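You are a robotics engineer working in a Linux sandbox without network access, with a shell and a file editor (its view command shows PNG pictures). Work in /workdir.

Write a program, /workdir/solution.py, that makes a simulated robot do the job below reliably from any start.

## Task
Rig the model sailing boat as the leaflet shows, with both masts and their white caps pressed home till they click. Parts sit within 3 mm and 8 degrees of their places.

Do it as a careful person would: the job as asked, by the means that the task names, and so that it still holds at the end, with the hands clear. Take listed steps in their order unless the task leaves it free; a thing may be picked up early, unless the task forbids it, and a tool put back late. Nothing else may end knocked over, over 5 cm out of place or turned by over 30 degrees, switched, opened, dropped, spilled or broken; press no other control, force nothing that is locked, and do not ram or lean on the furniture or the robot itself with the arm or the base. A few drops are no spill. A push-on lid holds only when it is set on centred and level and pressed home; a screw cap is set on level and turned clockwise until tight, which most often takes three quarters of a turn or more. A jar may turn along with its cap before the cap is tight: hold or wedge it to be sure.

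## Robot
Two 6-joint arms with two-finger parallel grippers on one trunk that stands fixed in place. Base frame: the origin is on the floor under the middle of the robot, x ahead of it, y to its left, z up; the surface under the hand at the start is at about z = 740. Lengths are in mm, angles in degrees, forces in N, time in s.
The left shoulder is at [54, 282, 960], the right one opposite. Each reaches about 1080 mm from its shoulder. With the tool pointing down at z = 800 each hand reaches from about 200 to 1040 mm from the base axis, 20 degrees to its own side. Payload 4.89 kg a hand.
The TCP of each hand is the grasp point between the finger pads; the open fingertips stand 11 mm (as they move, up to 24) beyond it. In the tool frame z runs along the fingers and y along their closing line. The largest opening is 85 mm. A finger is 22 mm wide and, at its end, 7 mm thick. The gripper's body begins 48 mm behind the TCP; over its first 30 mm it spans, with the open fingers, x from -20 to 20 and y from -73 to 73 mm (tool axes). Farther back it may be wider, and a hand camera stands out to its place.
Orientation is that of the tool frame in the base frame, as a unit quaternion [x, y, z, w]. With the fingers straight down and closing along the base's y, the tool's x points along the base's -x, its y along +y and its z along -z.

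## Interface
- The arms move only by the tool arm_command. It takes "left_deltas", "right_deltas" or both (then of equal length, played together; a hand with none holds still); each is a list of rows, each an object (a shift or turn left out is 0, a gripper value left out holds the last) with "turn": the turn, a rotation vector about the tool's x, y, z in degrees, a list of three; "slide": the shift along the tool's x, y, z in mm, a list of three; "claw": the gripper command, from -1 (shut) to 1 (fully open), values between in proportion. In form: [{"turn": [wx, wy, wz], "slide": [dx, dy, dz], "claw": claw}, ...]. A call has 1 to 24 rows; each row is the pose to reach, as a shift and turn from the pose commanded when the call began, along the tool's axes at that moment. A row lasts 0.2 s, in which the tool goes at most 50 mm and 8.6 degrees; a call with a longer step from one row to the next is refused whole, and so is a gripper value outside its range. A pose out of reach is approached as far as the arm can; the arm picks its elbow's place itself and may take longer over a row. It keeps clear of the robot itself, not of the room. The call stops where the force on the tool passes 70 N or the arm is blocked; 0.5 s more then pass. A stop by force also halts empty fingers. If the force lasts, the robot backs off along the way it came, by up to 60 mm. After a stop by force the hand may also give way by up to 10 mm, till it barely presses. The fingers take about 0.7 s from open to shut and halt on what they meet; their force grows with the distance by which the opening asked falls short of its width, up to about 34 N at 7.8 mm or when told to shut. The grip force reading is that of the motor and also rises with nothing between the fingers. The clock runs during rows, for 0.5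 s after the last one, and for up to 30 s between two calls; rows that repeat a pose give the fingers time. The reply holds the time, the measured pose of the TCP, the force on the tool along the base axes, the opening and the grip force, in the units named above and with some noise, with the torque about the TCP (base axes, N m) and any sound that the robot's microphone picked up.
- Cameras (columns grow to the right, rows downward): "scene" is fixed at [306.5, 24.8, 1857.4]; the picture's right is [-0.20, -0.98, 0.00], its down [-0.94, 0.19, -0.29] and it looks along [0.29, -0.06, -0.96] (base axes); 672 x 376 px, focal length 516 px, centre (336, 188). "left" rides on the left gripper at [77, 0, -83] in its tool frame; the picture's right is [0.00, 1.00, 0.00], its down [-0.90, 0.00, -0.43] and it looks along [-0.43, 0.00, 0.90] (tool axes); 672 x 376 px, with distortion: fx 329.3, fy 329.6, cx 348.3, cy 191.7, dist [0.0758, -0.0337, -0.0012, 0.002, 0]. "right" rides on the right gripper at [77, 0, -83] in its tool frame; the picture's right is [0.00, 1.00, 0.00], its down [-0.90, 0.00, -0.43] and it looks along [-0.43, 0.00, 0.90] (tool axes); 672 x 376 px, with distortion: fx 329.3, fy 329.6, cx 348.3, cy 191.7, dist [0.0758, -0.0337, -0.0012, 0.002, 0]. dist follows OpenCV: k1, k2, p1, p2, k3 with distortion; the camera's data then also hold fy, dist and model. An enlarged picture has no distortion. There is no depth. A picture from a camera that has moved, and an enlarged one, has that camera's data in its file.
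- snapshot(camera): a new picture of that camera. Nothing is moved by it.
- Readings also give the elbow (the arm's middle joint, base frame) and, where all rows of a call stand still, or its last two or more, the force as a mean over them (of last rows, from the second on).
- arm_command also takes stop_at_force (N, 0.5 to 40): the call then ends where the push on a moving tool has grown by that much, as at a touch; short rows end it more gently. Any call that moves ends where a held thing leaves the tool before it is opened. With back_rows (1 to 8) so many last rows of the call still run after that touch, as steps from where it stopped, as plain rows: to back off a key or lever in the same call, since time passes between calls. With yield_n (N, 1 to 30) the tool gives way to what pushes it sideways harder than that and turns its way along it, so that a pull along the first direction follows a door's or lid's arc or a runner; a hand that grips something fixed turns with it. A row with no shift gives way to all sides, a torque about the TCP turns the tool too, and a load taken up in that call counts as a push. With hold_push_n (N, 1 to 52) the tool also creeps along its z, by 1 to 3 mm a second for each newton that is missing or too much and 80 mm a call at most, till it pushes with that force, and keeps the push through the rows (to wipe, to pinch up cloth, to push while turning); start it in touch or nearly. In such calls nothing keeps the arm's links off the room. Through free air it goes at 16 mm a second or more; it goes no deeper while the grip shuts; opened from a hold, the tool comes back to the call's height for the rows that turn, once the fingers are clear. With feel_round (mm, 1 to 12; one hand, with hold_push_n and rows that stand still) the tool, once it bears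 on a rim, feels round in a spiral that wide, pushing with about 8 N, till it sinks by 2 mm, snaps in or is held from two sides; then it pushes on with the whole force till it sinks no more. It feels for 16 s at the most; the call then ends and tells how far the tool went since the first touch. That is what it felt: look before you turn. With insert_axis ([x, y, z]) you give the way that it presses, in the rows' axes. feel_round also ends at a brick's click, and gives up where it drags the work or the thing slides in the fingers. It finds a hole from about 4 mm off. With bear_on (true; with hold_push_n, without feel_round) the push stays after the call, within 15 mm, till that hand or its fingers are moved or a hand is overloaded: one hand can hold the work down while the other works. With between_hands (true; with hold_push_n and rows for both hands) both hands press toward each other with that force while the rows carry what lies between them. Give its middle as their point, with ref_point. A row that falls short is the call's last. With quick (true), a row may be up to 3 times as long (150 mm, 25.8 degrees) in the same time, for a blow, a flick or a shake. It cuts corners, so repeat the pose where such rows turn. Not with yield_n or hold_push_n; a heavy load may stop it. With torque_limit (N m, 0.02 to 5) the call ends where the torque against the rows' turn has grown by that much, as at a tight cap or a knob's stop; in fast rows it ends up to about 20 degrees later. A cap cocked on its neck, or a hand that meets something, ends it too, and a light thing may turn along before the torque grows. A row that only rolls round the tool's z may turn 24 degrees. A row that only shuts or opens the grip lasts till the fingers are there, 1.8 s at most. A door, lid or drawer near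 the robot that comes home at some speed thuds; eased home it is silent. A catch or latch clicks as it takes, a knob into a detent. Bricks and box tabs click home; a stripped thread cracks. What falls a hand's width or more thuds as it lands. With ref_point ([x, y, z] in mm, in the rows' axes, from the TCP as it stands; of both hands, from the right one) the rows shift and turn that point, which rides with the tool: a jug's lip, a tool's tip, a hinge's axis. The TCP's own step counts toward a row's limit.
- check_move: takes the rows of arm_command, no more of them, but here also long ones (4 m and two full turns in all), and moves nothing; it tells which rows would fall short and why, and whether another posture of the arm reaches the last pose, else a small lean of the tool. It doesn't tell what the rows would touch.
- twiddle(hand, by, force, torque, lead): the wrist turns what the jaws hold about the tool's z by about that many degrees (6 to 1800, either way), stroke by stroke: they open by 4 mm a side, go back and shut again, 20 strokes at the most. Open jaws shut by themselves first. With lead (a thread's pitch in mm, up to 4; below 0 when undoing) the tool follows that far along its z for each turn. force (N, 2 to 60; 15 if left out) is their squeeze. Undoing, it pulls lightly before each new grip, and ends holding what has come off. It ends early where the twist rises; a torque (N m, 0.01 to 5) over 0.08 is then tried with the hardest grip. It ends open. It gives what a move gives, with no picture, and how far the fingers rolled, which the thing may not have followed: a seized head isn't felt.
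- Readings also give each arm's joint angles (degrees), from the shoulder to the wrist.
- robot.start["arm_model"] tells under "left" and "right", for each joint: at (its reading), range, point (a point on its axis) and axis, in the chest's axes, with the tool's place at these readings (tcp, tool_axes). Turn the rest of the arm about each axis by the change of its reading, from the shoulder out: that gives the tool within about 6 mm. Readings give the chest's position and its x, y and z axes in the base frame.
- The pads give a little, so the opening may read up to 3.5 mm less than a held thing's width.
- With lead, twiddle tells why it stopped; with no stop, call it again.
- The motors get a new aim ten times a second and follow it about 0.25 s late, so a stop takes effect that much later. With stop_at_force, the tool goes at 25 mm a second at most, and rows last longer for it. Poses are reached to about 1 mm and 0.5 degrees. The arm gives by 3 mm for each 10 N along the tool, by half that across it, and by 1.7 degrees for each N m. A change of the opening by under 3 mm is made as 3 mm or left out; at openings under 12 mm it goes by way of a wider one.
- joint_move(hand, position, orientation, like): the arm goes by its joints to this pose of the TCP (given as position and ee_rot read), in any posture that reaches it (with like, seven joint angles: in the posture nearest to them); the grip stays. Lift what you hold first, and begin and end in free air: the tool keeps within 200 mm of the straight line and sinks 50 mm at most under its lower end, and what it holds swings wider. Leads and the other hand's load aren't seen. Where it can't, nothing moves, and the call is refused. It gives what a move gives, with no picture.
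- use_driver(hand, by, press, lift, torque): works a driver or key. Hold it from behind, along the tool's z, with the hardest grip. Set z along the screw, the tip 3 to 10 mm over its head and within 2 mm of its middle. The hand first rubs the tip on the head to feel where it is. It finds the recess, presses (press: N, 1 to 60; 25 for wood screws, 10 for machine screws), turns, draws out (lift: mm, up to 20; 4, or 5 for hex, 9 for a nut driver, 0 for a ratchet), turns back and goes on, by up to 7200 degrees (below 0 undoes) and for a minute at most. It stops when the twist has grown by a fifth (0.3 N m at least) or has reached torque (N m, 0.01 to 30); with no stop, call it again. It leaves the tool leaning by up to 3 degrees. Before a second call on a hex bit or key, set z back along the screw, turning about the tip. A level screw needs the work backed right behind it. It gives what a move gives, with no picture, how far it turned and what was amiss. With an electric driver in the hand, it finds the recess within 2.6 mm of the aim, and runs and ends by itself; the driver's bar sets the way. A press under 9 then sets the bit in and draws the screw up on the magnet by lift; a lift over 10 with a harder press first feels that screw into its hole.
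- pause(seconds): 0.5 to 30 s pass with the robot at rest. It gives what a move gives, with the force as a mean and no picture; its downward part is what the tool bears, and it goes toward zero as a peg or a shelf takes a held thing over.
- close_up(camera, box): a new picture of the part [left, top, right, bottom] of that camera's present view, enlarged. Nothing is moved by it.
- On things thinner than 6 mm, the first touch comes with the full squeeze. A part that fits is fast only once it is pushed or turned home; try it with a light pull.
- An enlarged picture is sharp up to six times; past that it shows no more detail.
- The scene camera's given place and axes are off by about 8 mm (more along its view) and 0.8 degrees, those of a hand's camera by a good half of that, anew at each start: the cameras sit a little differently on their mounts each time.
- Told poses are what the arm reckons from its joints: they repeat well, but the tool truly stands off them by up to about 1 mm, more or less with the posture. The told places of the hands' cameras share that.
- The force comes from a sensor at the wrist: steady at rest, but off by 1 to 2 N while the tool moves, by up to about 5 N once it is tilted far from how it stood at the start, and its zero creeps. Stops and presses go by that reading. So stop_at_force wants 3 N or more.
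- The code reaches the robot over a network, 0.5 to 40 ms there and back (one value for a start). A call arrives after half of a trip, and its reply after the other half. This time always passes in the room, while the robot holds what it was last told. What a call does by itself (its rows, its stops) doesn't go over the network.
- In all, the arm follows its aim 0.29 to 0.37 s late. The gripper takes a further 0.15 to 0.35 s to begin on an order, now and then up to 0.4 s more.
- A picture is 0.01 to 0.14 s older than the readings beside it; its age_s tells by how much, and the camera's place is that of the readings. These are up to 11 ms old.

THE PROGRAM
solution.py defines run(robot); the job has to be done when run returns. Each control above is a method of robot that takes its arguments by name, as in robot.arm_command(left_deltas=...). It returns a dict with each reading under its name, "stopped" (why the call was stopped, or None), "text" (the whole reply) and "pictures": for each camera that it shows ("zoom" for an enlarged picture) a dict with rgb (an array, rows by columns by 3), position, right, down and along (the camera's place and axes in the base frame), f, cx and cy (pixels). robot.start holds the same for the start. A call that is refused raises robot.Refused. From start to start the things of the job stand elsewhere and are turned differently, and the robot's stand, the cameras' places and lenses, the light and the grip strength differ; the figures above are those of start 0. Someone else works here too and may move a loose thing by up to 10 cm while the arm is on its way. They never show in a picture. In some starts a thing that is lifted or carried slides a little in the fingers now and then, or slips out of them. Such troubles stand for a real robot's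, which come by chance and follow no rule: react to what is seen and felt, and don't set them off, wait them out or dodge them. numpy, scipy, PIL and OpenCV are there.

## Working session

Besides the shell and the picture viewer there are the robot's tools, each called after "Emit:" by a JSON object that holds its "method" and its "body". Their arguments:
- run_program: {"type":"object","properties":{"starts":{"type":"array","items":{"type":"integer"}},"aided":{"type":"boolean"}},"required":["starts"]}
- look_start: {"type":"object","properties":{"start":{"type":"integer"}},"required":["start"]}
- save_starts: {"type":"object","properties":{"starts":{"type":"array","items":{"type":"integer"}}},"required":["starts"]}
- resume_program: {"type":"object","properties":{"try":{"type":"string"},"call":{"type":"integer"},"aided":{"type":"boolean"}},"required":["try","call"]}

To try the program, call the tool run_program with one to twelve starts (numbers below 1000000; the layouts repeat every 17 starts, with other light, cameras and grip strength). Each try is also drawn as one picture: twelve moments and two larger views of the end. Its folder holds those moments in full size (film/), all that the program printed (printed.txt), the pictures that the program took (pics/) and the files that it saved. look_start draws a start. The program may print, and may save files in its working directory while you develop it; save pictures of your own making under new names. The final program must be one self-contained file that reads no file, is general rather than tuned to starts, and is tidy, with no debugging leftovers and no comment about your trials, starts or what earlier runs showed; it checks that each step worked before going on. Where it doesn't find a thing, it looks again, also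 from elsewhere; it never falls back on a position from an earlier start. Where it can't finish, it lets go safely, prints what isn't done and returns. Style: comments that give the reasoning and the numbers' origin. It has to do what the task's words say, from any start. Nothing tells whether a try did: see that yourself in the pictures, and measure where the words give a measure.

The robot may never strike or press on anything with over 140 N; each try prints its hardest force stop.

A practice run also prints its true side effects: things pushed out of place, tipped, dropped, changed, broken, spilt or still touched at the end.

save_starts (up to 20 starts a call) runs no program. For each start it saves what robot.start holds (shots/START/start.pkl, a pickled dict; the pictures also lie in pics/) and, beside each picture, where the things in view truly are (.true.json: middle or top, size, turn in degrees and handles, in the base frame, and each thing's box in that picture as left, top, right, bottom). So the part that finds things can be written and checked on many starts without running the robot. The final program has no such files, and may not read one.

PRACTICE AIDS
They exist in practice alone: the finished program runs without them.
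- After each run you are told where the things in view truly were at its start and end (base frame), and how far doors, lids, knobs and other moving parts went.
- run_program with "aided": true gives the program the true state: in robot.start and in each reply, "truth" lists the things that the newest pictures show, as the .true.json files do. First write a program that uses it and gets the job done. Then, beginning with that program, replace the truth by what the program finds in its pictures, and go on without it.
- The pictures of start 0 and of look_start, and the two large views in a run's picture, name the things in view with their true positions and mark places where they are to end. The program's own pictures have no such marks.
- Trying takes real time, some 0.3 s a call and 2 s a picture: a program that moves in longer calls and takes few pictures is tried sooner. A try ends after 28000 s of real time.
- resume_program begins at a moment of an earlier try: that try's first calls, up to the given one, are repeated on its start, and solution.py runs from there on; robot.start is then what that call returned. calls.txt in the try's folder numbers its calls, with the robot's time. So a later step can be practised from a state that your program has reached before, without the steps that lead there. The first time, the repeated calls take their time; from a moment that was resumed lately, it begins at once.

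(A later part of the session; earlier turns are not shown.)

```bash
cd /workdir && cat src/d_arm.py src/e_scene.py
```

```text
# ---------------------------------------------------------------------------- arms

# Link lengths, as robot.start["arm_model"] gives them.
UPPER_ARM, FOREARM, WRIST_ASIDE, WRIST_AHEAD, WRIST_TO_TCP = 425.0, 392.2, 133.3, 99.7, 242.0
REACH = 808.0               # shoulder to wrist; at 817 the elbow is straight
LINK = 62.0                 # radius that covers the links and their joint housings
ROLL_LIMIT = 170.0          # the last joint stops at 175


def lean_and_yaw(R):
    """Tool axes as a lean of the fingers off the vertical (rotation vector) and a yaw."""
    lean = swing(-Z, R[:3, 2])
    x = turn(-lean) @ -R[:3, 0]
    return lean, np.degrees(np.arctan2(x[1], x[0]))


def tool_axes(lean, yaw):
    return turn(lean) @ turn(np.multiply.outer(yaw, Z)) @ DOWN


def wrap(degrees):
    return (degrees + 180) % 360 - 180


class Arm:
    """One arm: its readings, its inverse kinematics and its basic moves."""

    def __init__(self, robot, side):
        self.robot, self.side = robot, side
        self.sign = 1 if side == "left" else -1
        self.base = np.add(robot.start["chest position"], robot.start["arm_model"][side]["point"][0])
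        self.camera_error = np.eye(4)   # true camera in the told camera's axes, found by calibration
        self.clicked = False            # set when a push fit is heard to snap during a call to this arm
        self.read(robot.start)
        self.unloaded = self.force
        self.mount = inverse(self.tool) @ told_camera(robot.start["pictures"][side])
        self.home = pose((380, self.sign * 560, 1150), tool_axes(0 * Z, self.sign * 20))

    def read(self, reply):
        self.tool = pose(reply[self.side + "_position"], Rotation.from_quat(reply[self.side + "_ee_rot"]).as_matrix())
        self.force = np.array(reply[self.side + "_contact_force"], float)
        self.opening = max(0.0, reply[self.side + "_opening"])
        self.clicked |= bool(re.search("heard:.*(snap|click)", reply.get("text", "")))
        return reply

    @property
    def pose(self):
        return self.tool

    @property
    def body(self):
        """The gripper and the links from the elbow on."""
        links = Model(1e3)
        for a, b in itertools.pairwise(self.posture(self.tool)[2]):
            links.rod(a - 45 * unit(b - a), b + 45 * unit(b - a), 46, outline=False)
        return gripper_model(round(self.opening)).solids.at(self.tool) + links.solids

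    def skin(self, tool, opening, bare=False):
        """Surface points of the gripper (bare: without its fingers) and, roughly, of the links from the elbow on."""
        axes = np.vstack([steps(a, b, 25) for a, b in itertools.pairwise(self.posture(tool)[2])])
        hand = gripper_model(round(opening)).skin
        hand = hand[hand[:, 2] < -120] if bare else hand
        return np.vstack([apply(tool, hand), (axes[:, None] + 50 * COMPASS[::3]).reshape(-1, 3)])

    def posture(self, tools):
        """Elbow-up solution for tool poses: shoulder-to-wrist stretch, wrist roll, and the joints' places."""
        z = tools[..., :3, 2]
        hub = tools[..., :3, 3] - WRIST_TO_TCP * z - self.base
        radius = np.maximum(norm(hub[..., :2]), WRIST_ASIDE + 1)
        pan = np.arctan2(hub[..., 1], hub[..., 0]) + self.sign * np.arcsin(WRIST_ASIDE / radius)
        across = np.stack([-np.sin(pan), np.cos(pan), 0 * pan], -1)
        ahead = unit(np.cross(z, across))
        bend = hub - WRIST_AHEAD * ahead
        wrist = bend + self.sign * WRIST_ASIDE * across
        stretch = norm(wrist)
        along = np.minimum((stretch ** 2 + UPPER_ARM ** 2 - FOREARM ** 2) / (2 * stretch), UPPER_ARM)[..., None]
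        elbow = along * unit(wrist) + np.sqrt(UPPER_ARM ** 2 - along ** 2) * np.cross(unit(wrist), across)
        roll = np.degrees(np.arctan2(np.sum(tools[..., :3, 1] * ahead, -1), -np.sum(tools[..., :3, 0] * ahead, -1)))
        # The wrist locks up when the fingers point along the elbow's axis, and the gripper meets the
        # forearm when they point back at it; both count as out of reach.
        awkward = (abs(np.sum(z * across, -1)) > 0.93) | (np.sum(z * unit(wrist - elbow), -1) < -0.55) | (stretch < 230)
        return np.where(awkward, 1e3, stretch), roll, self.base + np.stack([elbow, wrist, bend, hub], -2)

    def reaches(self, tools, spare=0.0):
        stretch, roll, _ = self.posture(tools)
        return (stretch < REACH - spare) & (abs(roll) < ROLL_LIMIT - spare / 3)

    def send(self, tools, claw=None, **options):
        """One call through the given tool poses, which are taken relative to where the tool is."""
        relative = inverse(self.tool) @ np.asarray(tools)
        rows = [{"slide": T[:3, 3].tolist(), "turn": turn_of(T[:3, :3]).tolist()} for T in relative]
        if claw is not None:
            rows[0]["claw"] = float(claw)
        return self.read(self.robot.arm_command(**{self.side + "_deltas": rows}, **options))

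    def between(self, a, b, step, turn_step=7.5):
        """Tool poses from a (left out) to b: straight, and rolling the way the wrist can."""
        (lean0, yaw0), (lean1, yaw1) = lean_and_yaw(a), lean_and_yaw(b)
        if angle(a[:3, 0], b[:3, 0]) + angle(a[:3, 2], b[:3, 2]) < 20:
            spin = wrap(yaw1 - yaw0)
        else:
            roll = self.posture(a)[1] - self.posture(b)[1]      # the joint counts against the yaw
            spin = roll + wrap(yaw1 - yaw0 - roll)
        n = int(np.ceil(max(norm(b[:3, 3] - a[:3, 3]) / step, (abs(spin) + norm(lean1 - lean0)) / turn_step, 1)))
        t = np.arange(1, n + 1) / n
        return pose(a[:3, 3] + np.outer(t, b[:3, 3] - a[:3, 3]),
                    tool_axes(lean0 + np.outer(t, lean1 - lean0), yaw0 + t * spin))

    def move(self, *goals, step=45.0, opening=None):
        """Go through free air by straight legs; a row is repeated at each corner so it isn't cut."""
        rows, at = [], self.tool
        for goal in goals:
            rows += list(self.between(at, goal, step)) + [goal]
            at = goal
        while rows:
            # A call's rows are turns from its first pose, so they must stay short of a half turn.
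            count = min(len(rows), 22)
            reply = self.send(rows[:count], None if opening is None else claw_for(opening))
            rows = rows[count:]
            if reply["stopped"]:
                raise Trouble(f"the {self.side} arm was stopped on its way")
        # After a push the commanded pose is no longer the true one; a second call makes up for that.
        if 3 < norm(self.tool[:3, 3] - goals[-1][:3, 3]) < 40:
            self.glide(goals[-1], step=8, stop_at_force=15)
        if norm(self.tool[:3, 3] - goals[-1][:3, 3]) > 6:
            raise Trouble(f"the {self.side} arm fell short of its goal")
        self.unloaded = self.force      # the sensor's zero depends on how the tool is turned

    def glide(self, *goals, step=1.3, **options):
        """A short, slow move by straight legs, in one call."""
        legs = list(itertools.pairwise((self.tool,) + goals))
        step = max(step, sum(norm(b[:3, 3] - a[:3, 3]) for a, b in legs) / (23 - len(legs)))
        spin = max(2.5, sum(norm(turn_of(a[:3, :3].T @ b[:3, :3])) for a, b in legs) / 8)
        return self.send([T for a, b in legs for T in self.between(a, b, step, spin)][:23] + [goals[-1]], **options)

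    def set_fingers(self, opening):
        """Open or shut where the hand is; 0 squeezes with full force."""
        return self.send([self.tool] * 2, claw_for(opening))


def claw_for(opening):
    return np.clip(opening / 42.6 - 1, -1, 1)


def told_camera(picture):
    u, _, vt = np.linalg.svd(np.column_stack([picture[k] for k in ("right", "down", "along")]))
    return pose(picture["position"], u @ vt)


# ---------------------------------------------------------------------------- the things on the table

class Thing:
    """A model and its pose, which is kept relative to whatever carries it."""

    def __init__(self, name, model):
        self.name, self.model = name, model
        self.offset = self.carrier = None

    @property
    def pose(self):
        return self.offset if self.carrier is None else self.carrier.pose @ self.offset

    @property
    def middle(self):
        return apply(self.pose, self.model.middle[None])[0]

    def put(self, T, carrier=None):
        self.carrier, self.offset = carrier, T if carrier is None else inverse(carrier.pose) @ T


Grip = collections.namedtuple("Grip", "tool point width cost")


def grips_at(points, closings, width, bites, cost=0.0, asides=(0,)):
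    """Every way, 15 degrees apart, to pinch at the points.

    bite is how far the fingertips go past the point, aside how far it lies off the pads' middle line.
    """
    for point, closing, bite, aside, around in itertools.product(points, closings, bites, asides, range(0, 360, 15)):
        z = turn(around * closing) @ axes_along(closing)[:, 0]
        R = np.column_stack([np.cross(closing, z), closing, z])
        yield Grip(pose(point + R @ (aside, 0, bite - fingertip(width)), R), np.array(point, float), width,
                   cost + 0.3 * (max(bites) - bite))


def round_about(axis, step):
    return turn(np.arange(0, 360, step)[:, None] * axis)


class Part(Thing):
    """A part of the kit.

    It belongs at goal in the frame of its base and is let go at landing from there.  It first meets
    its seat entry above that, at its points mating.  twins are its symmetries and rests its places
    in the fixtures.  A part with a crown can be pushed home by that point; one that clicks has to be.
    """

    def __init__(self, name, model, base, goal, entry, mating, grips, twins=(np.eye(3),), rests=(),
                 landing=np.eye(4), crown=None, clicks=False):
        super().__init__(name, model)
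        self.base, self.goal, self.entry, self.mating = base, goal, entry, np.array(mating, float)
        self.grips, self.twins, self.rests = list(grips), pose(R=twins), rests
        self.landings = landing @ (self.twins if len(twins) <= 4 else self.twins[::5])
        self.crown, self.clicks = crown, clicks
        self.grip = self.gripped = None         # the grip it is held by, and its pose in the hand just after
        self.moves = 0                          # how often it was put down on the table
        self.clicked = self.done = False
        self.doubtful = True                    # it has to be looked for before it is touched
        self.tries = 0
        self.failures = collections.Counter()   # by the point gripped

    @property
    def held(self):
        return isinstance(self.carrier, Arm)

    @property
    def ready(self):
        """Is all in place that is to carry it?"""
        return all(base.done for base in self.bases()[1:])

    def seat(self):
        return self.base.pose @ self.goal

    def bases(self):
        """What the part is to rest on, from the hull up."""
        return (self.base.bases() if isinstance(self.base, Part) else []) + [self.base]

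    def nearest_seat(self):
        """Of the poses in which it would look seated, the one that is turned least from its own."""
        seats = self.seat() @ self.twins
        return seats[norm(turn_of(seats[:, :3, :3] @ self.pose[:3, :3].T)).argmin()]

    def note(self, T):
        """Take it to be at T; if that is its seat, it rides there, in the one of its symmetries that the goal names."""
        self.put(T)
        self.doubtful = False
        if self.ready and self.sits():
            self.put(T @ inverse(self.nearest_seat()) @ self.seat(), self.base)

    def sits(self):
        """Is it in its place?  The task allows 3 mm and 8 degrees; the rest is left for errors of measuring."""
        seat = self.nearest_seat()
        return (not self.held and norm(self.pose[:3, 3] - seat[:3, 3]) < 2.4
                and norm(apply(self.pose, self.mating) - apply(seat, self.mating)).max() < 3.5
                and norm(turn_of(seat[:3, :3] @ self.pose[:3, :3].T)) < 6.5)

    def started(self):
        """Is it far enough into its seat to be pushed home?"""
        seat = self.nearest_seat()
        off = (apply(self.pose, self.mating) - apply(seat, self.mating)).mean(0)
        return self.crown is not None and norm(off[:2]) < 4.5 and off[2] < 9.5 and angle(self.pose[:3, 2], Z) < 15


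def kit_for(hull):
    """The parts in the leaflet's order."""
    half_turns, spins = turn([0 * Z, 180 * Z]), round_about(Z, 6)
    radial, corners = round_about(Z, 15)[:, :, 0], (-7, 7)

    # The slot is so close under the hull's side that the hand must lean outward by 6 degrees and hold
    # the board by its end, where the finger passes between two pins.  The board drops the last 2 mm.
    grips = [*grips_at(patch((-49, 49), [0], [14]), (Y, -Y), 6, (2.5,)),
             *grips_at(patch((0, -42, 42), [0], [0]), (Z, -Z), 32, (2,), 3)]
    landing = pose((0, 0.4, 2 - 16), turn(6 * X)) @ pose(16 * Z)
    parts = [Part("name board", board_model(), hull, spot(0, SLOT_Y, SLOT_FLOOR + 16), 7, patch((-55, 55), [0], [-16]), grips,
                  half_turns, [spot(*BOARD_REST, PLATE_TOP + 16, -90)], landing, 16 * Z)]

    # What is round and lies on its side is stood up by a slanting hand, with the pads' corners.
    keg = keg_model()
    grips = [*grips_at([7 * Z, -7 * Z], radial, 22, (4, 8)), *grips_at([0 * Z], radial, 22, (5,), 4, corners + (0,))]
    for x, name in zip(RING_X, ("aft keg", "forward keg")):
        parts.append(Part(name, keg, hull, spot(x, 0, SOLE + 18), 71 - SOLE, [0 * Z], grips, np.vstack([spins, spins @ turn(180 * X)])))

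    thwarts = {}
    for colour, rest in zip(STATION, (64, 120, 176)):
        spread = PIN_SPREAD[colour]
        grips = [grip for y in (0, 10, -10, 20, -20) for grip in grips_at([y * Y], (X, -X), 26, (2.5, 5), abs(y) / 8)]
        grips += grips_at([0 * Z], (Y, -Y), 2 * spread + 16, (2.5, 5), 3) if spread < 31 else []
        grips += grips_at([spread * Y, -spread * Y], (Z, -Z), 6.8, (6,), 8)
        thwarts[colour] = Part(colour + " thwart", thwart_model(colour), hull, spot(STATION[colour], 0, GUNWALE + 3.5), 12,
                               [spread * Y, -spread * Y], grips, np.vstack([half_turns, half_turns @ turn(180 * X)]),
                               [spot(0, rest, RAIL_TOP + 3.4, -90)])
    parts += thwarts.values()

    pole = pole_model()
    grips = [grip for y in (25, 40, 55, 70, 110) for closing in round_about(Y, 15)[:, :, 0]
             for grip in grips_at([y * Y], [closing], 10.7, (4,), abs(y - 50) / 8 + 40 * abs(closing[0] * closing[2]))]
    for i, x in enumerate(POLE_X):
        parts.append(Part(f"pole {i + 1}", pole, hull, spot(x, -half_beam(x), GUNWALE + 5.5), 16, [0 * Y, 2 * half_beam(x) * Y],
                          grips, turn([0 * Y, 180 * Y]), [spot(-118, 265 + 32 * k, RAIL_TOP + 5.5, -90) for k in range(6)]))

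    foot = [-PEG * Z]
    grips = [*grips_at([24 * Z], (Y, -Y), 15.7, (6, 10)), *grips_at([9 * Z], (Y, -Y), 15.7, (5,), 4),
             *grips_at([(-50, 0, 10.7)], round_about(turn(-13 * Y) @ X, 30) @ Y, 8, (3,), 12),
             *grips_at([-16 * Z], (X, -X), PEG_WIDTH, (3,), 8)]
    parts.append(Part("steering oar", oar_model(), thwarts["orange"], spot(0, 0, 3.5), PEG, foot, grips,
                      rests=[spot(*OAR_SOCKET, SOCKET_TOP, -90)]))

    # Only the masthead and the collar are free of the sail.
    masts = []
    for name, colour, thwart, socket in zip(("mainsail", "foresail"), MAST_TOP, ("green", "yellow"), MAST_SOCKETS):
        top = MAST_TOP[colour]
        grips = [*grips_at([(top - 13) * Z], radial, 12, (4, 10)), *grips_at([5.5 * Z], radial, 15, (4.5,)),
                 *grips_at([(top - 10) * Z], radial, 12, (3.3,), 30, corners), *grips_at([5.5 * Z], radial, 15, (4,), 30, corners)]
        masts.append(Part(name, mast_model(colour), thwarts[thwart], spot(0, 0, 3.5, SAIL_TURN), PEG, foot, grips,
                          rests=[spot(*socket, SOCKET_TOP, SAIL_TURN - 90) @ pose(R=turn(2 * Y))], crown=(top + 10) * Z, clicks=True))

    cap = cap_model()
    grips = [*grips_at([8 * Z], radial, 18, (3, 5.5)), *grips_at([8 * Z], radial, 18, (4.5,), 4, corners)]
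    return parts + masts + [Part(mast.name + "'s cap", cap, mast, spot(0, 0, top), 10, [0 * Z], grips, spins, crown=19 * Z, clicks=True)
                            for mast, top in zip(masts, MAST_TOP.values())]


class Scene:
    """What is known of the table, and whether an arm can pass there."""

    def __init__(self, robot):
        self.robot = robot
        self.arms = [Arm(robot, "left"), Arm(robot, "right")]
        self.hull, self.fixtures = Thing("hull", hull_model()), Thing("fixtures", fixtures_model())
        self.easel, self.neighbour = Thing("easel", easel_model()), Thing("next table", neighbour_model())
        self.parts = kit_for(self.hull)

    def known(self, *but):
        things = [self.hull, self.fixtures, self.easel, self.neighbour] + self.parts
        return [thing for thing in things if thing.offset is not None and thing not in but]

    def solids(self, *but):
        return sum((thing.model.solids.at(thing.pose) for thing in self.known(*but)), Solids())

    def skin(self, *but):
        return np.vstack([NOWHERE] + [apply(thing.pose, thing.model.skin) for thing in self.known(*but)])

    def other(self, arm):
        return self.arms[1 - self.arms.index(arm)]

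    def load(self, arm):
        return next((part for part in self.parts if part.carrier is arm), None)

    def on_table(self, points, margin=0.0):
        low, high = np.transpose([TABLE_X, TABLE_Y])
        q = apply(inverse(self.fixtures.pose), points)[:, :2]
        return ((q > low + margin) & (q < high - margin)).all(1)

    def obstacles(self, arm, *but):
        """Surface points of all that an arm must not touch, the other arm too."""
        other = self.other(arm)
        return np.vstack([self.skin(self.load(arm), *but), other.skin(other.tool, other.opening)])

    def clearance(self, arm, tools, opening, points, load=None, enough=-1e3):
        """Least gap from the arm, and from a held part, to the table and the points; 30 at the most."""
        solids = gripper_model(round(opening)).solids + (load.model.solids.at(load.offset) if load else Solids())
        corners = solids.corners().reshape(-1, 3)
        low, high, least = corners.min(0) - 30, corners.max(0) + 30, 30.0
        sparse = points[points[:, 2] > TABLE + 30][::7]
        for tool, joints in zip(tools, arm.posture(tools)[2]):
            q = (points - tool[:3, 3]) @ tool[:3, :3]
            q = q[((q > low) & (q < high)).all(1)]
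            least = min(least, apply(tool, corners)[:, 2].min() - TABLE, solids.gap(q, 30), joints[:, 2].min() - LINK - TABLE)
            for a, b in itertools.pairwise(joints):
                along = np.clip((sparse - a) @ (b - a) / np.sum((b - a) ** 2), 0, 1)
                least = min(least, norm(sparse - a - along[:, None] * (b - a)).min() - LINK)
            if least < enough:
                break
        return least

    def route(self, arm, goal, opening):
        """Corners of a clear way to the goal: straight, else over the top, else round by the side."""
        start, load, points = arm.tool, self.load(arm), self.obstacles(arm)
        margin = min(22, self.clearance(arm, np.array([start, goal]), opening, points, load) - 1.5)

        def corner(T, height, inward):
            by = inward * unit((arm.base - T[:3, 3]) * (1, 1, 0))
            return shifted(T, by + max(0, height - T[2, 3]) * Z)

        def routes():
            yield [goal]
            for rise, inward in sorted(itertools.product(range(0, 330, 45), (0, 70, 150)), key=sum):
                height = min(start[2, 3], goal[2, 3]) + rise
                yield [corner(start, height, inward), corner(goal, height, inward), goal]
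            for _ in range(150):
                a, b = (shifted(T, RANDOM.uniform((-120, -120, 0), (120, 120, 200))) for T in (start, goal))
                between = pose(RANDOM.uniform((400, -350, 950), (800, 350, 1200)), arm.between(a, b, 1e3, 40)[0, :3, :3])
                yield [a, between, b, goal] if RANDOM.random() < 0.5 else [a, b, goal]

        for corners in routes():
            tools = np.vstack([arm.between(a, b, 18) for a, b in itertools.pairwise([start] + corners)])
            if arm.reaches(tools, -6).all() and self.clearance(arm, tools, opening, points, load, margin) >= margin:
                return corners
        raise Trouble(f"no clear way for the {arm.side} arm")

    def travel(self, arm, goal, opening=None):
        """Move through free air, setting the fingers on the way unless they hold something."""
        loaded = self.load(arm) is not None
        corners = self.route(arm, goal, arm.opening if opening is None else max(opening, arm.opening))
        arm.move(*corners, step=30 if loaded else 45, opening=None if loaded else opening)

    def give_way(self, to):
        """Park the other arm."""
        arm = self.other(to)
        if norm(arm.tool[:3, 3] - arm.home[:3, 3]) > 20 and not self.load(arm):
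            self.travel(arm, arm.home)
```

```bash
cd /workdir && cat src/f_looking.py src/g_planning.py
```

```text
# ---------------------------------------------------------------------------- looking

SURE = 0.6          # share of its edges that a true fit meets; false ones stay near 0.4 to 0.5
HULL_PLAY = (1.5, 1.5, 1, 0.2, 0.2, 0.4)    # how far the arms' errors may seem to move the hull
SMALL = 25.0        # from afar, a thing of less radius can't be told upright from upside down


def sighting(target, ways, yaws, distance, dip=19.0):
    """Tool poses whose camera looks at the target from the given directions.

    The line of sight runs dip degrees off the tool's axis, which is well above the fingers in the picture.
    """
    R = turn(swing(-Z, -ways)) @ turn(np.multiply.outer(yaws, Z)) @ DOWN @ turn(dip * Y)
    return pose(target + distance * ways - R @ CAMERA[:3, 3], R)


def jittered(model, T, shift, twist, count=800):
    spread = RANDOM.normal(size=(count, 6)) * np.repeat([shift, twist], 3) * RANDOM.random((count, 1))
    return T @ pose(model.middle + spread[:, :3], turn(spread[:, 3:])) @ pose(-model.middle)


def settled(model, fit, views, solids):
    """Most things rest level: take a nearly level fit as level unless the pictures speak against it."""
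    ups = np.vstack([model.ups, -model.ups]) @ fit.pose[:3, :3].T
    up = ups[ups[:, 2].argmax()]
    if angle(up, Z) > 9:
        return fit
    middle = apply(fit.pose, [model.middle])[0]
    level = refine(model, pose(middle, turn(swing(up, Z))) @ shifted(fit.pose, -middle), views, solids, (2, 2, 2, 0.1, 0.1, 4))
    return level if level.support > fit.support - 0.03 else fit


class Lookout(Scene):
    """Finds the things with the hand cameras."""

    def shoot(self, arm, points, margin=14.0):
        """An enlarged picture of the points, with a margin in millimetres round them."""
        whole = self.robot.start["pictures"][arm.side]
        size = np.array(np.shape(whole["rgb"])[1::-1], float)
        q = apply(inverse(arm.tool @ arm.mount @ arm.camera_error), points)
        depth = np.maximum(q[:, 2:], 30)
        uv, pad = q[:, :2] / depth * whole["f"] + (whole["cx"], whole["cy"]), margin / depth * whole["f"]
        low, high = np.clip((uv - pad).min(0), 0, size), np.clip((uv + pad).max(0), 0, size)
        extent = size * np.clip(max((high - low) / size), 0.2, 1)
        corner = np.clip((low + high - extent) / 2, 0, size - extent)
        return self.zoom(arm, np.concatenate([corner, corner + extent]))

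    def zoom(self, arm, box):
        reply = self.robot.close_up(camera=arm.side, box=[int(round(v)) for v in box])
        return View(reply["pictures"]["zoom"], arm, self.other(arm).body)

    def viewpoints(self, arm, target, distance):
        slant, bearing, yaw = patch((5, 20, 35, 50), range(0, 360, 30), range(0, 360, 30)).T
        ways = (turn(bearing[:, None] * Z) @ turn(slant[:, None] * Y))[:, :, 2]
        tools = sighting(target, ways, yaw, distance)
        ok = arm.reaches(tools, 8) & (tools[:, 2, 2] < -0.55)
        return tools[ok], ways[ok]

    def take_post(self, points, but=(), unlike=(), margin=14.0, apart=32.0, avoid=NOWHERE):
        """Bring a free arm's camera to where it sees the points well, apart degrees from the directions unlike."""
        target = points.mean(0)
        distance = 170 + 1.2 * (norm(points - target).max() + margin)
        options = []
        for arm in [arm for arm in self.arms if not self.load(arm)]:
            for further in (0, 70, 150):
                tools, ways = self.viewpoints(arm, target, distance + further)
                cost = (further / 6 + angle(ways, Z) / 3 + angle(tools[:, :3, 2], -Z) / 4 + norm(tools[:, :3, 3] - arm.tool[:3, 3]) / 40
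                        + abs(arm.posture(tools)[1] - arm.posture(arm.tool)[1]) / 12)
                for way in unlike:
                    cost += 2 * np.maximum(apart - angle(ways, way), 0)
                options += [(c, arm, tool) for c, tool in zip(cost, tools)]
        busy = [arm for arm in self.arms if self.load(arm)]
        solids = sum((arm.body for arm in busy), self.solids(*but))
        skin, best = np.vstack([self.skin(), avoid] + [arm.skin(arm.tool, arm.opening) for arm in busy]), (np.inf,)
        for cost, arm, tool in sorted(options, key=lambda option: option[0])[:600]:
            if cost > best[0]:
                break
            cost += 110 * solids.hide(points, (tool @ CAMERA)[:3, 3]).mean()
            if cost < best[0] and self.clearance(arm, tool[None], 85, skin) > 28:
                best = cost, arm, tool
        if len(best) == 1:
            raise Trouble("no viewpoint")
        self.give_way(best[1])
        self.travel(*best[1:], 60)
        return best[1]

    def look(self, points, but=(), unlike=(), margin=14.0):
        return self.shoot(self.take_post(points, but, unlike, margin), points, margin)

    def survey(self):
        """Picture the whole table from 470 mm above it, in overlapping strips and from alternate sides."""
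        views = []
        for arm in self.arms:
            if self.load(arm):
                continue
            self.give_way(arm)
            for x, y in ((600, 550), (780, 420), (600, 290), (760, 160), (600, 30)):
                eye, aim = np.array([x, arm.sign * y, TABLE + 470]), np.array([x / 2 + 360, arm.sign * y, TABLE])
                self.travel(arm, sighting(aim, unit(eye - aim), -arm.sign * 90.0, norm(eye - aim), 15), 85)
                views += [self.zoom(arm, box) for box in ((0, 30, 356, 229), (316, 30, 672, 229))]
        return views

    def candidates(self, thing, views, hints=(), anywhere=False):
        """Possible poses of a thing, best first: near the hinted poses, or anywhere in the views."""
        model, riders = thing.model, [part for part in self.parts if part.carrier is thing]
        solids = self.solids(thing, *riders)
        masks = masks_for(views, self.skin(*[t for t in self.known() if t is not self.fixtures]),
                          self.skin(self.fixtures, thing, *riders))
        poses = list(hints)
        for hint in hints:
            poses += list(search(model, jittered(model, hint, 8, 8), masks, 3.5, 16))
        if anywhere:
            seeds = guesses(model, masks, 20000)
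            middles, lowest = apply(seeds, model.middle[None])[:, 0], apply(seeds, model.marks)[..., 2].min(1)
            gaps = cKDTree(self.skin(thing, *riders)).query(middles, distance_upper_bound=model.radius + 5)[0]
            # Leave out guesses that are off the table, inside something or up in the air.
            seeds = seeds[self.on_table(middles) & (gaps > 0.7 * np.ptp(model.skin, axis=0).min() / 2)
                          & ((lowest < TABLE + 3) | np.isfinite(gaps))]
            poses += list(search(model, seeds, masks, 3 + model.radius / 20, 60)) if len(seeds) else []
        fits = [settled(model, refine(model, T, views, solids), views, solids) for T in poses]
        fits = [fit for fit in fits if self.plausible(thing, fit.pose, self.solids(thing, self.neighbour, *riders))]
        if not fits:
            return []
        poses = np.array([fit.pose for fit in fits])
        merits = np.array([fit.support for fit in fits]) + 0.3 * rate(model, poses, masks, 1.2)
        for hint in hints:                                      # things mostly stay where they were
            merits += 0.15 * (norm(apply(poses, model.middle[None]) - apply(hint, model.middle[None]))[:, 0] < 4)
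        return [fits[i] for i in distinct(model, poses, merits, 6, 6)]

    def plausible(self, thing, T, solids):
        """A part can't be inside another or in the table, and doesn't hang in the air."""
        skin = apply(T, np.vstack([thing.model.skin[::3], thing.model.solids.frames[:, :3, 3]]))
        gap, height = solids.gap(skin, 10), skin[:, 2].min() - TABLE
        if thing.held:
            return -2 < gripper_model(round(thing.grip.width)).solids.at(thing.carrier.tool).gap(skin, 5) < 2.5
        if thing.ready and norm(T[:3, 3] - thing.seat()[:3, 3]) < 9:
            return True     # the models have no holes for pins and pegs
        return gap > -3 and height > -3 and min(gap, height) < 6 and self.on_table(skin.mean(0)[None])[0]

    def agree(self, views, things, place):
        """Correct the poses of the hull and of what sits on it by the first view, and the other views by them.

        The arms' errors differ by a millimetre or two from view to view; this takes them out round the
        given place.  Tells for each thing whether it is where it was thought to be, or out of sight.
        """
        there = []
        for thing in things:
            play = HULL_PLAY if thing is self.hull else (2, 2, 0.3, 0.7, 0.7, 3) if thing.clicks else (0.6, 0.6, 0.3, 0.3, 0.3, 0.7)
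            for view in views:
                trust = play if view is views[0] else (1.5, 1.5, 1.5, 0.1, 0.1, 0.1)
                fit = refine(thing.model, thing.pose, [view], self.solids(thing), trust, pose(place))
                if view is views[0]:
                    there.append(fit.support > SURE - 0.1 or fit.seen < 60)
                    if fit.support > SURE - 0.1:
                        thing.put(fit.pose, thing.carrier)
                elif fit.support > SURE - 0.1:
                    view.told = thing.pose @ inverse(fit.pose) @ view.told
        return there

    def confirm(self, thing, T):
        """Look closely from two sides at where a part should be; note its pose if it is there or near by."""
        for _ in range(3):
            views, marks = [], apply(T, thing.model.marks)
            for _ in range(2):
                views.append(self.look(marks, [thing], [unit(view.eye - marks.mean(0)) for view in views]))
            if thing.ready and norm(marks.mean(0) - thing.seat()[:3, 3]) < 120:
                self.agree(views, thing.bases(), thing.seat()[:3, 3])
            fits = self.candidates(thing, views, [T])
            if not fits or fits[0].support < SURE or thing.model.radius < SMALL:
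                fits = self.candidates(thing, views, [T], anywhere=True)
            if not fits or fits[0].support < SURE - 0.1:
                return False
            # A fit counts only where the pictures were aimed at it, and so show all of it.
            aimed = norm(apply(fits[0].pose, thing.model.marks).mean(0) - marks.mean(0)) < 12
            T = fits[0].pose
            if aimed and fits[0].support > SURE:
                thing.note(T)
                return True
            if aimed:
                break
        return False

    def find(self, part, views=None):
        """Look for a part where it was, then round that place, then all over the table."""
        last, part.doubtful = part.pose, True
        if last is not None and self.confirm(part, last):
            return
        for attempt in range(3):
            if attempt or views is None:
                views = self.survey() if attempt or last is None else self.look_round(last[:3, 3])
            rests = [self.fixtures.pose @ rest for rest in part.rests]
            for fit in self.candidates(part, views, rests, anywhere=True)[:4]:
                if self.confirm(part, fit.pose):
                    return
        raise Trouble(f"the {part.name} was not found")

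    def look_round(self, place):
        """Three wide views of the table within 150 mm of a place."""
        points, views = np.append(place[:2], TABLE + 20) + patch((-90, 90), (-90, 90), [0]), []
        for _ in range(3):
            views.append(self.look(points, self.parts, [unit(view.eye - points.mean(0)) for view in views], margin=60))
        return views

    def find_standing(self, thing, views, within_x, within_y):
        """The hull or the fixtures, which stand level on the table, turned any way."""
        x, y, yaw = patch(steps(*within_x, 25), steps(*within_y, 25), range(0, 360, 10)).T
        seeds = pose(np.column_stack([x, y, TABLE + 0 * x]), turn(yaw[:, None] * Z))
        masks = masks_for(views, loose=self.skin(thing, self.fixtures, *self.parts))
        fits = [refine(thing.model, T, views, trust=(8, 8, 2, 0.3, 0.3, 3))
                for T in search(thing.model, seeds, masks, 14, 30, (1, 1, 0, 0, 0, 1))]
        merits = rate(thing.model, np.array([fit.pose for fit in fits]), masks, 2.5)
        return fits[merits.argmax()]

    def calibrate_camera(self, arm):
        """Five views of the hull, turned as far from each other as the arm allows."""
        target = apply(self.hull.pose, [GUNWALE * Z])[0]
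        tools = self.viewpoints(arm, target, 330)[0]
        tools = tools[(tools[:, 2, 3] > TABLE + 270) & (tools[:, 2, 2] < -0.75)]    # above the masts and the easel
        chosen = [tools[tools[:, 2, 2].argmin()]]
        while len(chosen) < 5:
            apart = np.min([norm(turn_of(tools[:, :3, :3] @ T[:3, :3].T)) for T in chosen], 0)
            chosen.append(tools[apart.argmax()])
        self.give_way(arm)
        views = []
        for tool in sorted(chosen, key=lambda T: arm.posture(T)[1]):
            self.travel(arm, tool, 85)
            views.append(self.zoom(arm, (150, 30, 550, 254)))
        self.hull.put(calibrate(arm, self.hull.model, self.hull.pose, views))

    def take_stock(self):
        """Find everything, and calibrate both cameras on the way."""
        for arm in self.arms:
            arm.move(shifted(arm.tool, (TABLE + 390 - arm.tool[2, 3]) * Z), arm.home, opening=85)
        views = self.survey()
        self.hull.put(self.find_standing(self.hull, views, (400, 1000), (-350, 350)).pose)
        for arm in self.arms[::-1]:
            self.calibrate_camera(arm)
        self.fixtures.put(self.find_standing(self.fixtures, views, (400, 1000), (-200, 200)).pose)
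        self.spot_parts(views)
        for part in sorted(self.parts, key=lambda part: -part.model.radius):
            if part.doubtful:
                with contextlib.suppress(Trouble):      # it is looked for again when its turn comes
                    self.find(part, views)

    def spot_parts(self, views):
        """Note what the survey shows of the easel and the parts."""
        self.neighbour.put(self.fixtures.pose)
        seeds = self.fixtures.pose @ pose(patch([0], steps(-80, 80, 3), [0]))
        self.easel.put(seeds[rate(self.easel.model, seeds, masks_for(views), 3).argmax()])
        # Big things first: what they explain can no longer pass for a keg or a cap.
        for part in sorted(self.parts, key=lambda part: -part.model.radius):
            rests = [self.fixtures.pose @ rest for rest in part.rests]
            rests = [T for T in rests if self.plausible(part, T, self.solids())][:1]
            fits = self.candidates(part, views, rests)
            if not fits or fits[0].support < SURE + 0.1:
                fits = self.candidates(part, views, rests, anywhere=True)
            if fits and fits[0].support > SURE - 0.1:
                part.put(fits[0].pose)
                part.doubtful = fits[0].support < SURE + 0.1 or part.model.radius < SMALL


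# ---------------------------------------------------------------------------- planning
# Costs are in one made-up unit, in which leaning the hand by 14 degrees costs 1.

SLACK, LOOSE = 5.0, 3.5     # room at each pad when closing in on a part, and when letting it go
BACK = 60.0                 # how far off the hand waits before it closes in
RISE = 25.0                 # how far over its entry a part arrives and leaves
REGRASP = 40.0              # cost of putting a part down, or handing it over, to grip it anew

Hold = collections.namedtuple("Hold", "arm grip landing")
# With a stage, the first hold only takes the part there: onto the table or, with a second hold, to the other hand.
Plan = collections.namedtuple("Plan", "cost first stage second")


def backed(tools, distance):
    return tools @ pose(-np.multiply.outer(distance, Z))


def raised(T, height):
    return shifted(T, np.multiply.outer(height, Z))


def strain(arm, tools, rise, lean=14.0):
    """What a tool pose costs in lean and reach; infinite if it or the ways to it are out of reach."""
    stretch, roll, joints = arm.posture(tools)
    cost = (angle(tools[..., :3, 2], -Z) / lean) ** 2 + np.maximum(stretch - 740, 0) / 8 + np.maximum(abs(roll) - 120, 0) / 10
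    ok = (arm.reaches(tools, 3) & arm.reaches(backed(tools, BACK)) & arm.reaches(raised(tools, rise))
          & (joints[..., 2].min(-1) > TABLE + LINK + 5))
    return np.where(ok, cost, np.inf)


def cramp(gap):
    """What a tight clearance costs; the models are good to a millimetre, and close moves stop at a touch."""
    return np.inf if gap < -0.8 else max(4 - gap, 0) ** 2 + 60 * max(0.6 - gap, 0)


def ranked(costs, extra, tries=20000):
    """Finite costs with their indices, least first, once extra(*index), which is slow to get, is added."""
    waiting = []
    for flat in np.argsort(costs, axis=None)[:tries]:
        index = np.unravel_index(flat, costs.shape)
        while waiting and waiting[0][0] <= costs[index] + 1:
            yield heapq.heappop(waiting)
        if np.isinf(costs[index]):
            break
        total = costs[index] + extra(*index)
        if np.isfinite(total):
            heapq.heappush(waiting, (total, index))
    yield from sorted(waiting)


def fits_hand(part, grip):
    """Can the open fingers slide onto the part, and does it touch only the pads once they are shut?"""
    skin = apply(inverse(grip.tool), part.model.skin)
    way_in = (skin + np.array([0, 12, 30])[:, None, None] * Z).reshape(-1, 3)
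    return (gripper_model(round(grip.width)).solids[2:].gap(skin, 3) > 1
            and gripper_model(round(grip.width + 2 * SLACK)).solids.gap(way_in, 3) > 1)


@functools.cache
def extremes(opening):
    """Corners of the pads, the cable plug and the camera: where the gripper first meets a table."""
    return gripper_model(opening).solids[[0, 1, -3, -2]].corners().reshape(-1, 3)


def hands_apart(giver, taker):
    """Least gap between two hands on one part, also while either of them comes or goes."""
    solids = gripper_model(round(giver.width + 2 * SLACK)).solids
    skin = gripper_model(round(taker.width + 2 * SLACK)).skin[::2]
    return min(solids.gap(apply(inverse(backed(giver.tool, a)) @ backed(taker.tool, b), skin), 40)
               for a, b in ((0, 0), (0, 40), (40, 0)))


def room(scene, arm, tool, opening, points, rise):
    """What the clearance costs at a tool pose and on the ways to it, along the fingers and from above."""
    tools = np.vstack([backed(tool, (0, 12, 35, BACK)), raised(tool, (rise / 3, rise))])
    return cramp(scene.clearance(arm, tools, opening, points[norm(points - tool[:3, 3]) < 650], enough=-0.8))


class Planner:
    """Chooses the arm and the grip for one part, and a change of grip where one will not do.

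    Options are indexed by arm (a, b), grip (g, h), landing (t) and stage (s).
    """

    def __init__(self, scene, part):
        self.scene, self.part, self.arms = scene, part, scene.arms
        self.points, self.solids, self.rise = scene.skin(part), scene.solids(part), part.entry + RISE
        self.grips = part.grips + ([part.grip._replace(tool=inverse(part.offset))] if part.held else [])
        self.tools, self.landings = np.array([grip.tool for grip in self.grips]), part.seat() @ part.landings
        for name in ("grip_cost", "pick_cost", "place_cost"):
            setattr(self, name, functools.cache(getattr(self, name)))
        # The risks that go with a grip count half at the pick and half at the seat.
        risks = np.array([grip.cost + 12 * part.failures[tuple(grip.point)] for grip in self.grips]) / 2
        self.outlines = np.array([extremes(round(grip.width)) for grip in self.grips])
        self.picks = np.array([strain(arm, part.pose @ self.tools, self.rise) + risks for arm in self.arms])
        self.picks[:, apply(part.pose @ self.tools, self.outlines)[..., 2].min(1) < TABLE - 1] = np.inf
        self.places = np.array([strain(arm, self.landings @ self.tools[:, None], self.rise, 10 if part.clicks else 14) + risks[:, None]
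                                for arm in self.arms])
        self.places[..., 1:] += 15 * (len(part.twins) <= 4)      # best the same way round as it lay in the kit
        if part.held:
            self.picks[:] = np.inf
            self.picks[self.arms.index(part.carrier), -1] = 0

    def grip_cost(self, g):
        return 0.0 if g == len(self.part.grips) or fits_hand(self.part, self.grips[g]) else np.inf

    def room(self, a, g, T, play=SLACK):
        return self.grip_cost(g) or room(self.scene, self.arms[a], T @ self.tools[g], self.grips[g].width + 2 * play, self.points, self.rise)

    def pick_cost(self, a, g):
        return 0.0 if self.part.held else self.room(a, g, self.part.pose)

    def place_cost(self, a, g, t):
        cost = self.room(a, g, self.landings[t], LOOSE)
        return cost + (np.isfinite(cost) and self.blindness(g, raised(self.landings[t], self.part.entry + 9)))

    def blindness(self, g, T):
        """What it costs that the hand's camera sees little of the part at T or of its seat, or sees them side on."""
        part, tool = self.part, T @ self.tools[g]
        eye, joint = (tool @ CAMERA)[:3, 3], apply(T, part.mating)
        solids = gripper_model(round(self.grips[g].width)).solids[:-2].at(tool) + part.model.solids.at(T) + self.solids
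        cost = max(angle(eye - joint.mean(0), Z) - 50, 0) * 2
        for model, at in ((part.model, T), (part.base.model, part.base.pose)):
            points = outline(model.edges, at, eye)[0]
            points = points[norm(points[:, None] - joint).min(1) < 45]
            q = apply(inverse(tool @ CAMERA), points)
            seen = (abs(q[:, :2]) < q[:, 2:] * (0.95, 0.52)).all(1)
            cost += 250 * max(0.2 - np.sum(~solids.hide(points[seen], eye)) / len(points), 0)
        return cost

    def hold(self, a, g, t=None):
        return Hold(self.arms[a], self.grips[g], None if t is None else self.part.landings[t])

    def assorted(self, costs, extra):
        """The best option, with its cost, for each arm, point of the part, slant to its axis and side for the camera."""
        kinds = np.column_stack([[grip.point for grip in self.grips], np.round(angle(self.tools[:, :3, 2], Z) / 15),
                                 self.tools[:, 2, 0] > 0.01])
        found = []
        for a, kind in itertools.product(range(2), np.unique(kinds, axis=0)):
            members = np.flatnonzero((kinds == kind).all(1))
            best = ranked(costs[a, members], lambda i, *t: extra(a, members[i], *t), 50)
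            found += [(cost, (a, members[i], *t)) for cost, (i, *t) in itertools.islice(best, 1)]
        return sorted(found)

    def on_the_table(self, avoid=NOWHERE, anyhow=False, count=1500):
        """Random poses in which the part stands or lies on a free stretch of the table: steadily, or anyhow."""
        model = self.part.model
        R = turn(RANDOM.uniform(0, 360, (count, 1)) * Z) @ turn(swing(RANDOM.choice(model.ups, count), Z))
        R = R @ RANDOM.choice(self.part.twins[:, :3, :3], count)
        heights = R[:, 2] @ model.skin.T
        stages = pose(RANDOM.uniform((330, -520, TABLE), (850, 520, TABLE), (count, 3)) - heights.min(1)[:, None] * Z, R)
        skins = apply(stages, model.skin[::len(model.skin) // 40])
        free = cKDTree(np.vstack([self.points, avoid])[:, :2]).query(skins[..., :2])[0].min(1) > 40
        steady = np.ptp(heights, axis=1) < 2 * np.ptp(model.skin, axis=0).min()
        return stages[free & (steady | anyhow) & self.scene.on_table(skins.reshape(-1, 3), 60).reshape(count, -1).all(1)]

    def in_the_air(self, count=1500):
        """Random poses in front of the robot, above the masts."""
        places = RANDOM.uniform((450, -150, TABLE + 330), (680, 150, TABLE + 430), (count, 3))
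        return pose(places, Rotation.random(count, RANDOM).as_matrix()) @ pose(-self.part.model.middle)

    def strains(self, options, stages, lean=14.0):
        """Cost of each option at each stage, as far as it is quick to get."""
        costs = np.zeros((len(options), len(stages)))
        for row, (cost, (a, g, *_)) in zip(costs, options):
            tools = stages @ self.tools[g]
            above = apply(tools, self.outlines[g])[..., 2].min(1) > TABLE
            row[:] = np.where(above, cost + strain(self.arms[a], tools, self.rise, lean), np.inf)
        return costs

    def direct(self):
        def extra(a, g, t):
            return self.pick_cost(a, g) + (np.isfinite(self.pick_cost(a, g)) and self.place_cost(a, g, t))

        for cost, index in ranked(self.picks[..., None] + self.places, extra, 6000):
            return Plan(cost, self.hold(*index), None, None)

    def by_the_table(self, gives, takes):
        stages = self.on_the_table()
        costs = self.strains(gives, stages) + self.strains(takes, stages).min(0) + REGRASP
        for cost, (i, s) in ranked(costs, lambda i, s: self.room(*gives[i][1], stages[s]), 3000):
            return Plan(cost, self.hold(*gives[i][1]), stages[s], None)

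    def by_the_other_hand(self, gives, takes):
        stages = self.in_the_air()
        costs = self.strains(gives, stages, 28)[:, None] + self.strains(takes, stages, 28) + REGRASP
        for i, j in np.ndindex(costs.shape[:2]):
            (a, g), (b, h, _) = gives[i][1], takes[j][1]
            costs[i, j] += np.inf if a == b else cramp(hands_apart(self.grips[g], self.grips[h]) / 4 - 2)

        def extra(i, j, s):
            (a, g), (b, h, _) = gives[i][1], takes[j][1]
            ends = [(self.arms[a], stages[s] @ self.tools[g]), (self.arms[b], stages[s] @ self.tools[h])]
            return sum(cramp(self.scene.clearance(arm, backed(tool, (0, BACK)), 40, np.vstack([self.points, other.skin(at, 40, bare=True)])) - 26)
                       for (arm, tool), (other, at) in (ends, ends[::-1]))

        for cost, (i, j, s) in ranked(costs, extra, 600):
            return Plan(cost, self.hold(*gives[i][1]), stages[s], self.hold(*takes[j][1]))

    def aside(self, avoid=NOWHERE):
        """Just put the part down somewhere free, where it is easier to get at."""
        gives = self.assorted(self.picks, self.pick_cost)
        for anyhow in (False, self.part.held):
            stages = self.on_the_table(avoid, anyhow)
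            upturned = angle(stages[:, :3, 2], Z) / 10
            for cost, (i, s) in ranked(self.strains(gives, stages) + upturned, lambda i, s: self.room(*gives[i][1], stages[s]), 3000):
                return Plan(cost, self.hold(*gives[i][1]), stages[s], None)
        raise Trouble(f"no way was found to grip the {self.part.name}")

    def best(self):
        plans = [self.direct()]
        if not plans[0] or plans[0].cost > REGRASP + 10:
            good = np.where(self.places < self.places.min() + 14, self.places, np.inf)
            gives = self.assorted(self.picks, self.pick_cost)
            takes = self.assorted(good, self.place_cost) or self.assorted(self.places, self.place_cost)
            if not takes:
                raise Trouble(f"the {self.part.name}'s place is out of reach or blocked")
            plans.append(self.by_the_table(gives, takes[:40]))
            if self.part.model.radius > SMALL:
                plans.append(self.by_the_other_hand(gives[:40], takes[:40]))
        plan = min(filter(None, plans), key=lambda plan: plan.cost, default=None)
        # Two changes of grip beat a very poor plan, unless the part has been moved about before.
        return plan if plan and (plan.cost < 2 * REGRASP + 20 or self.part.moves > 1) else self.aside()
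```

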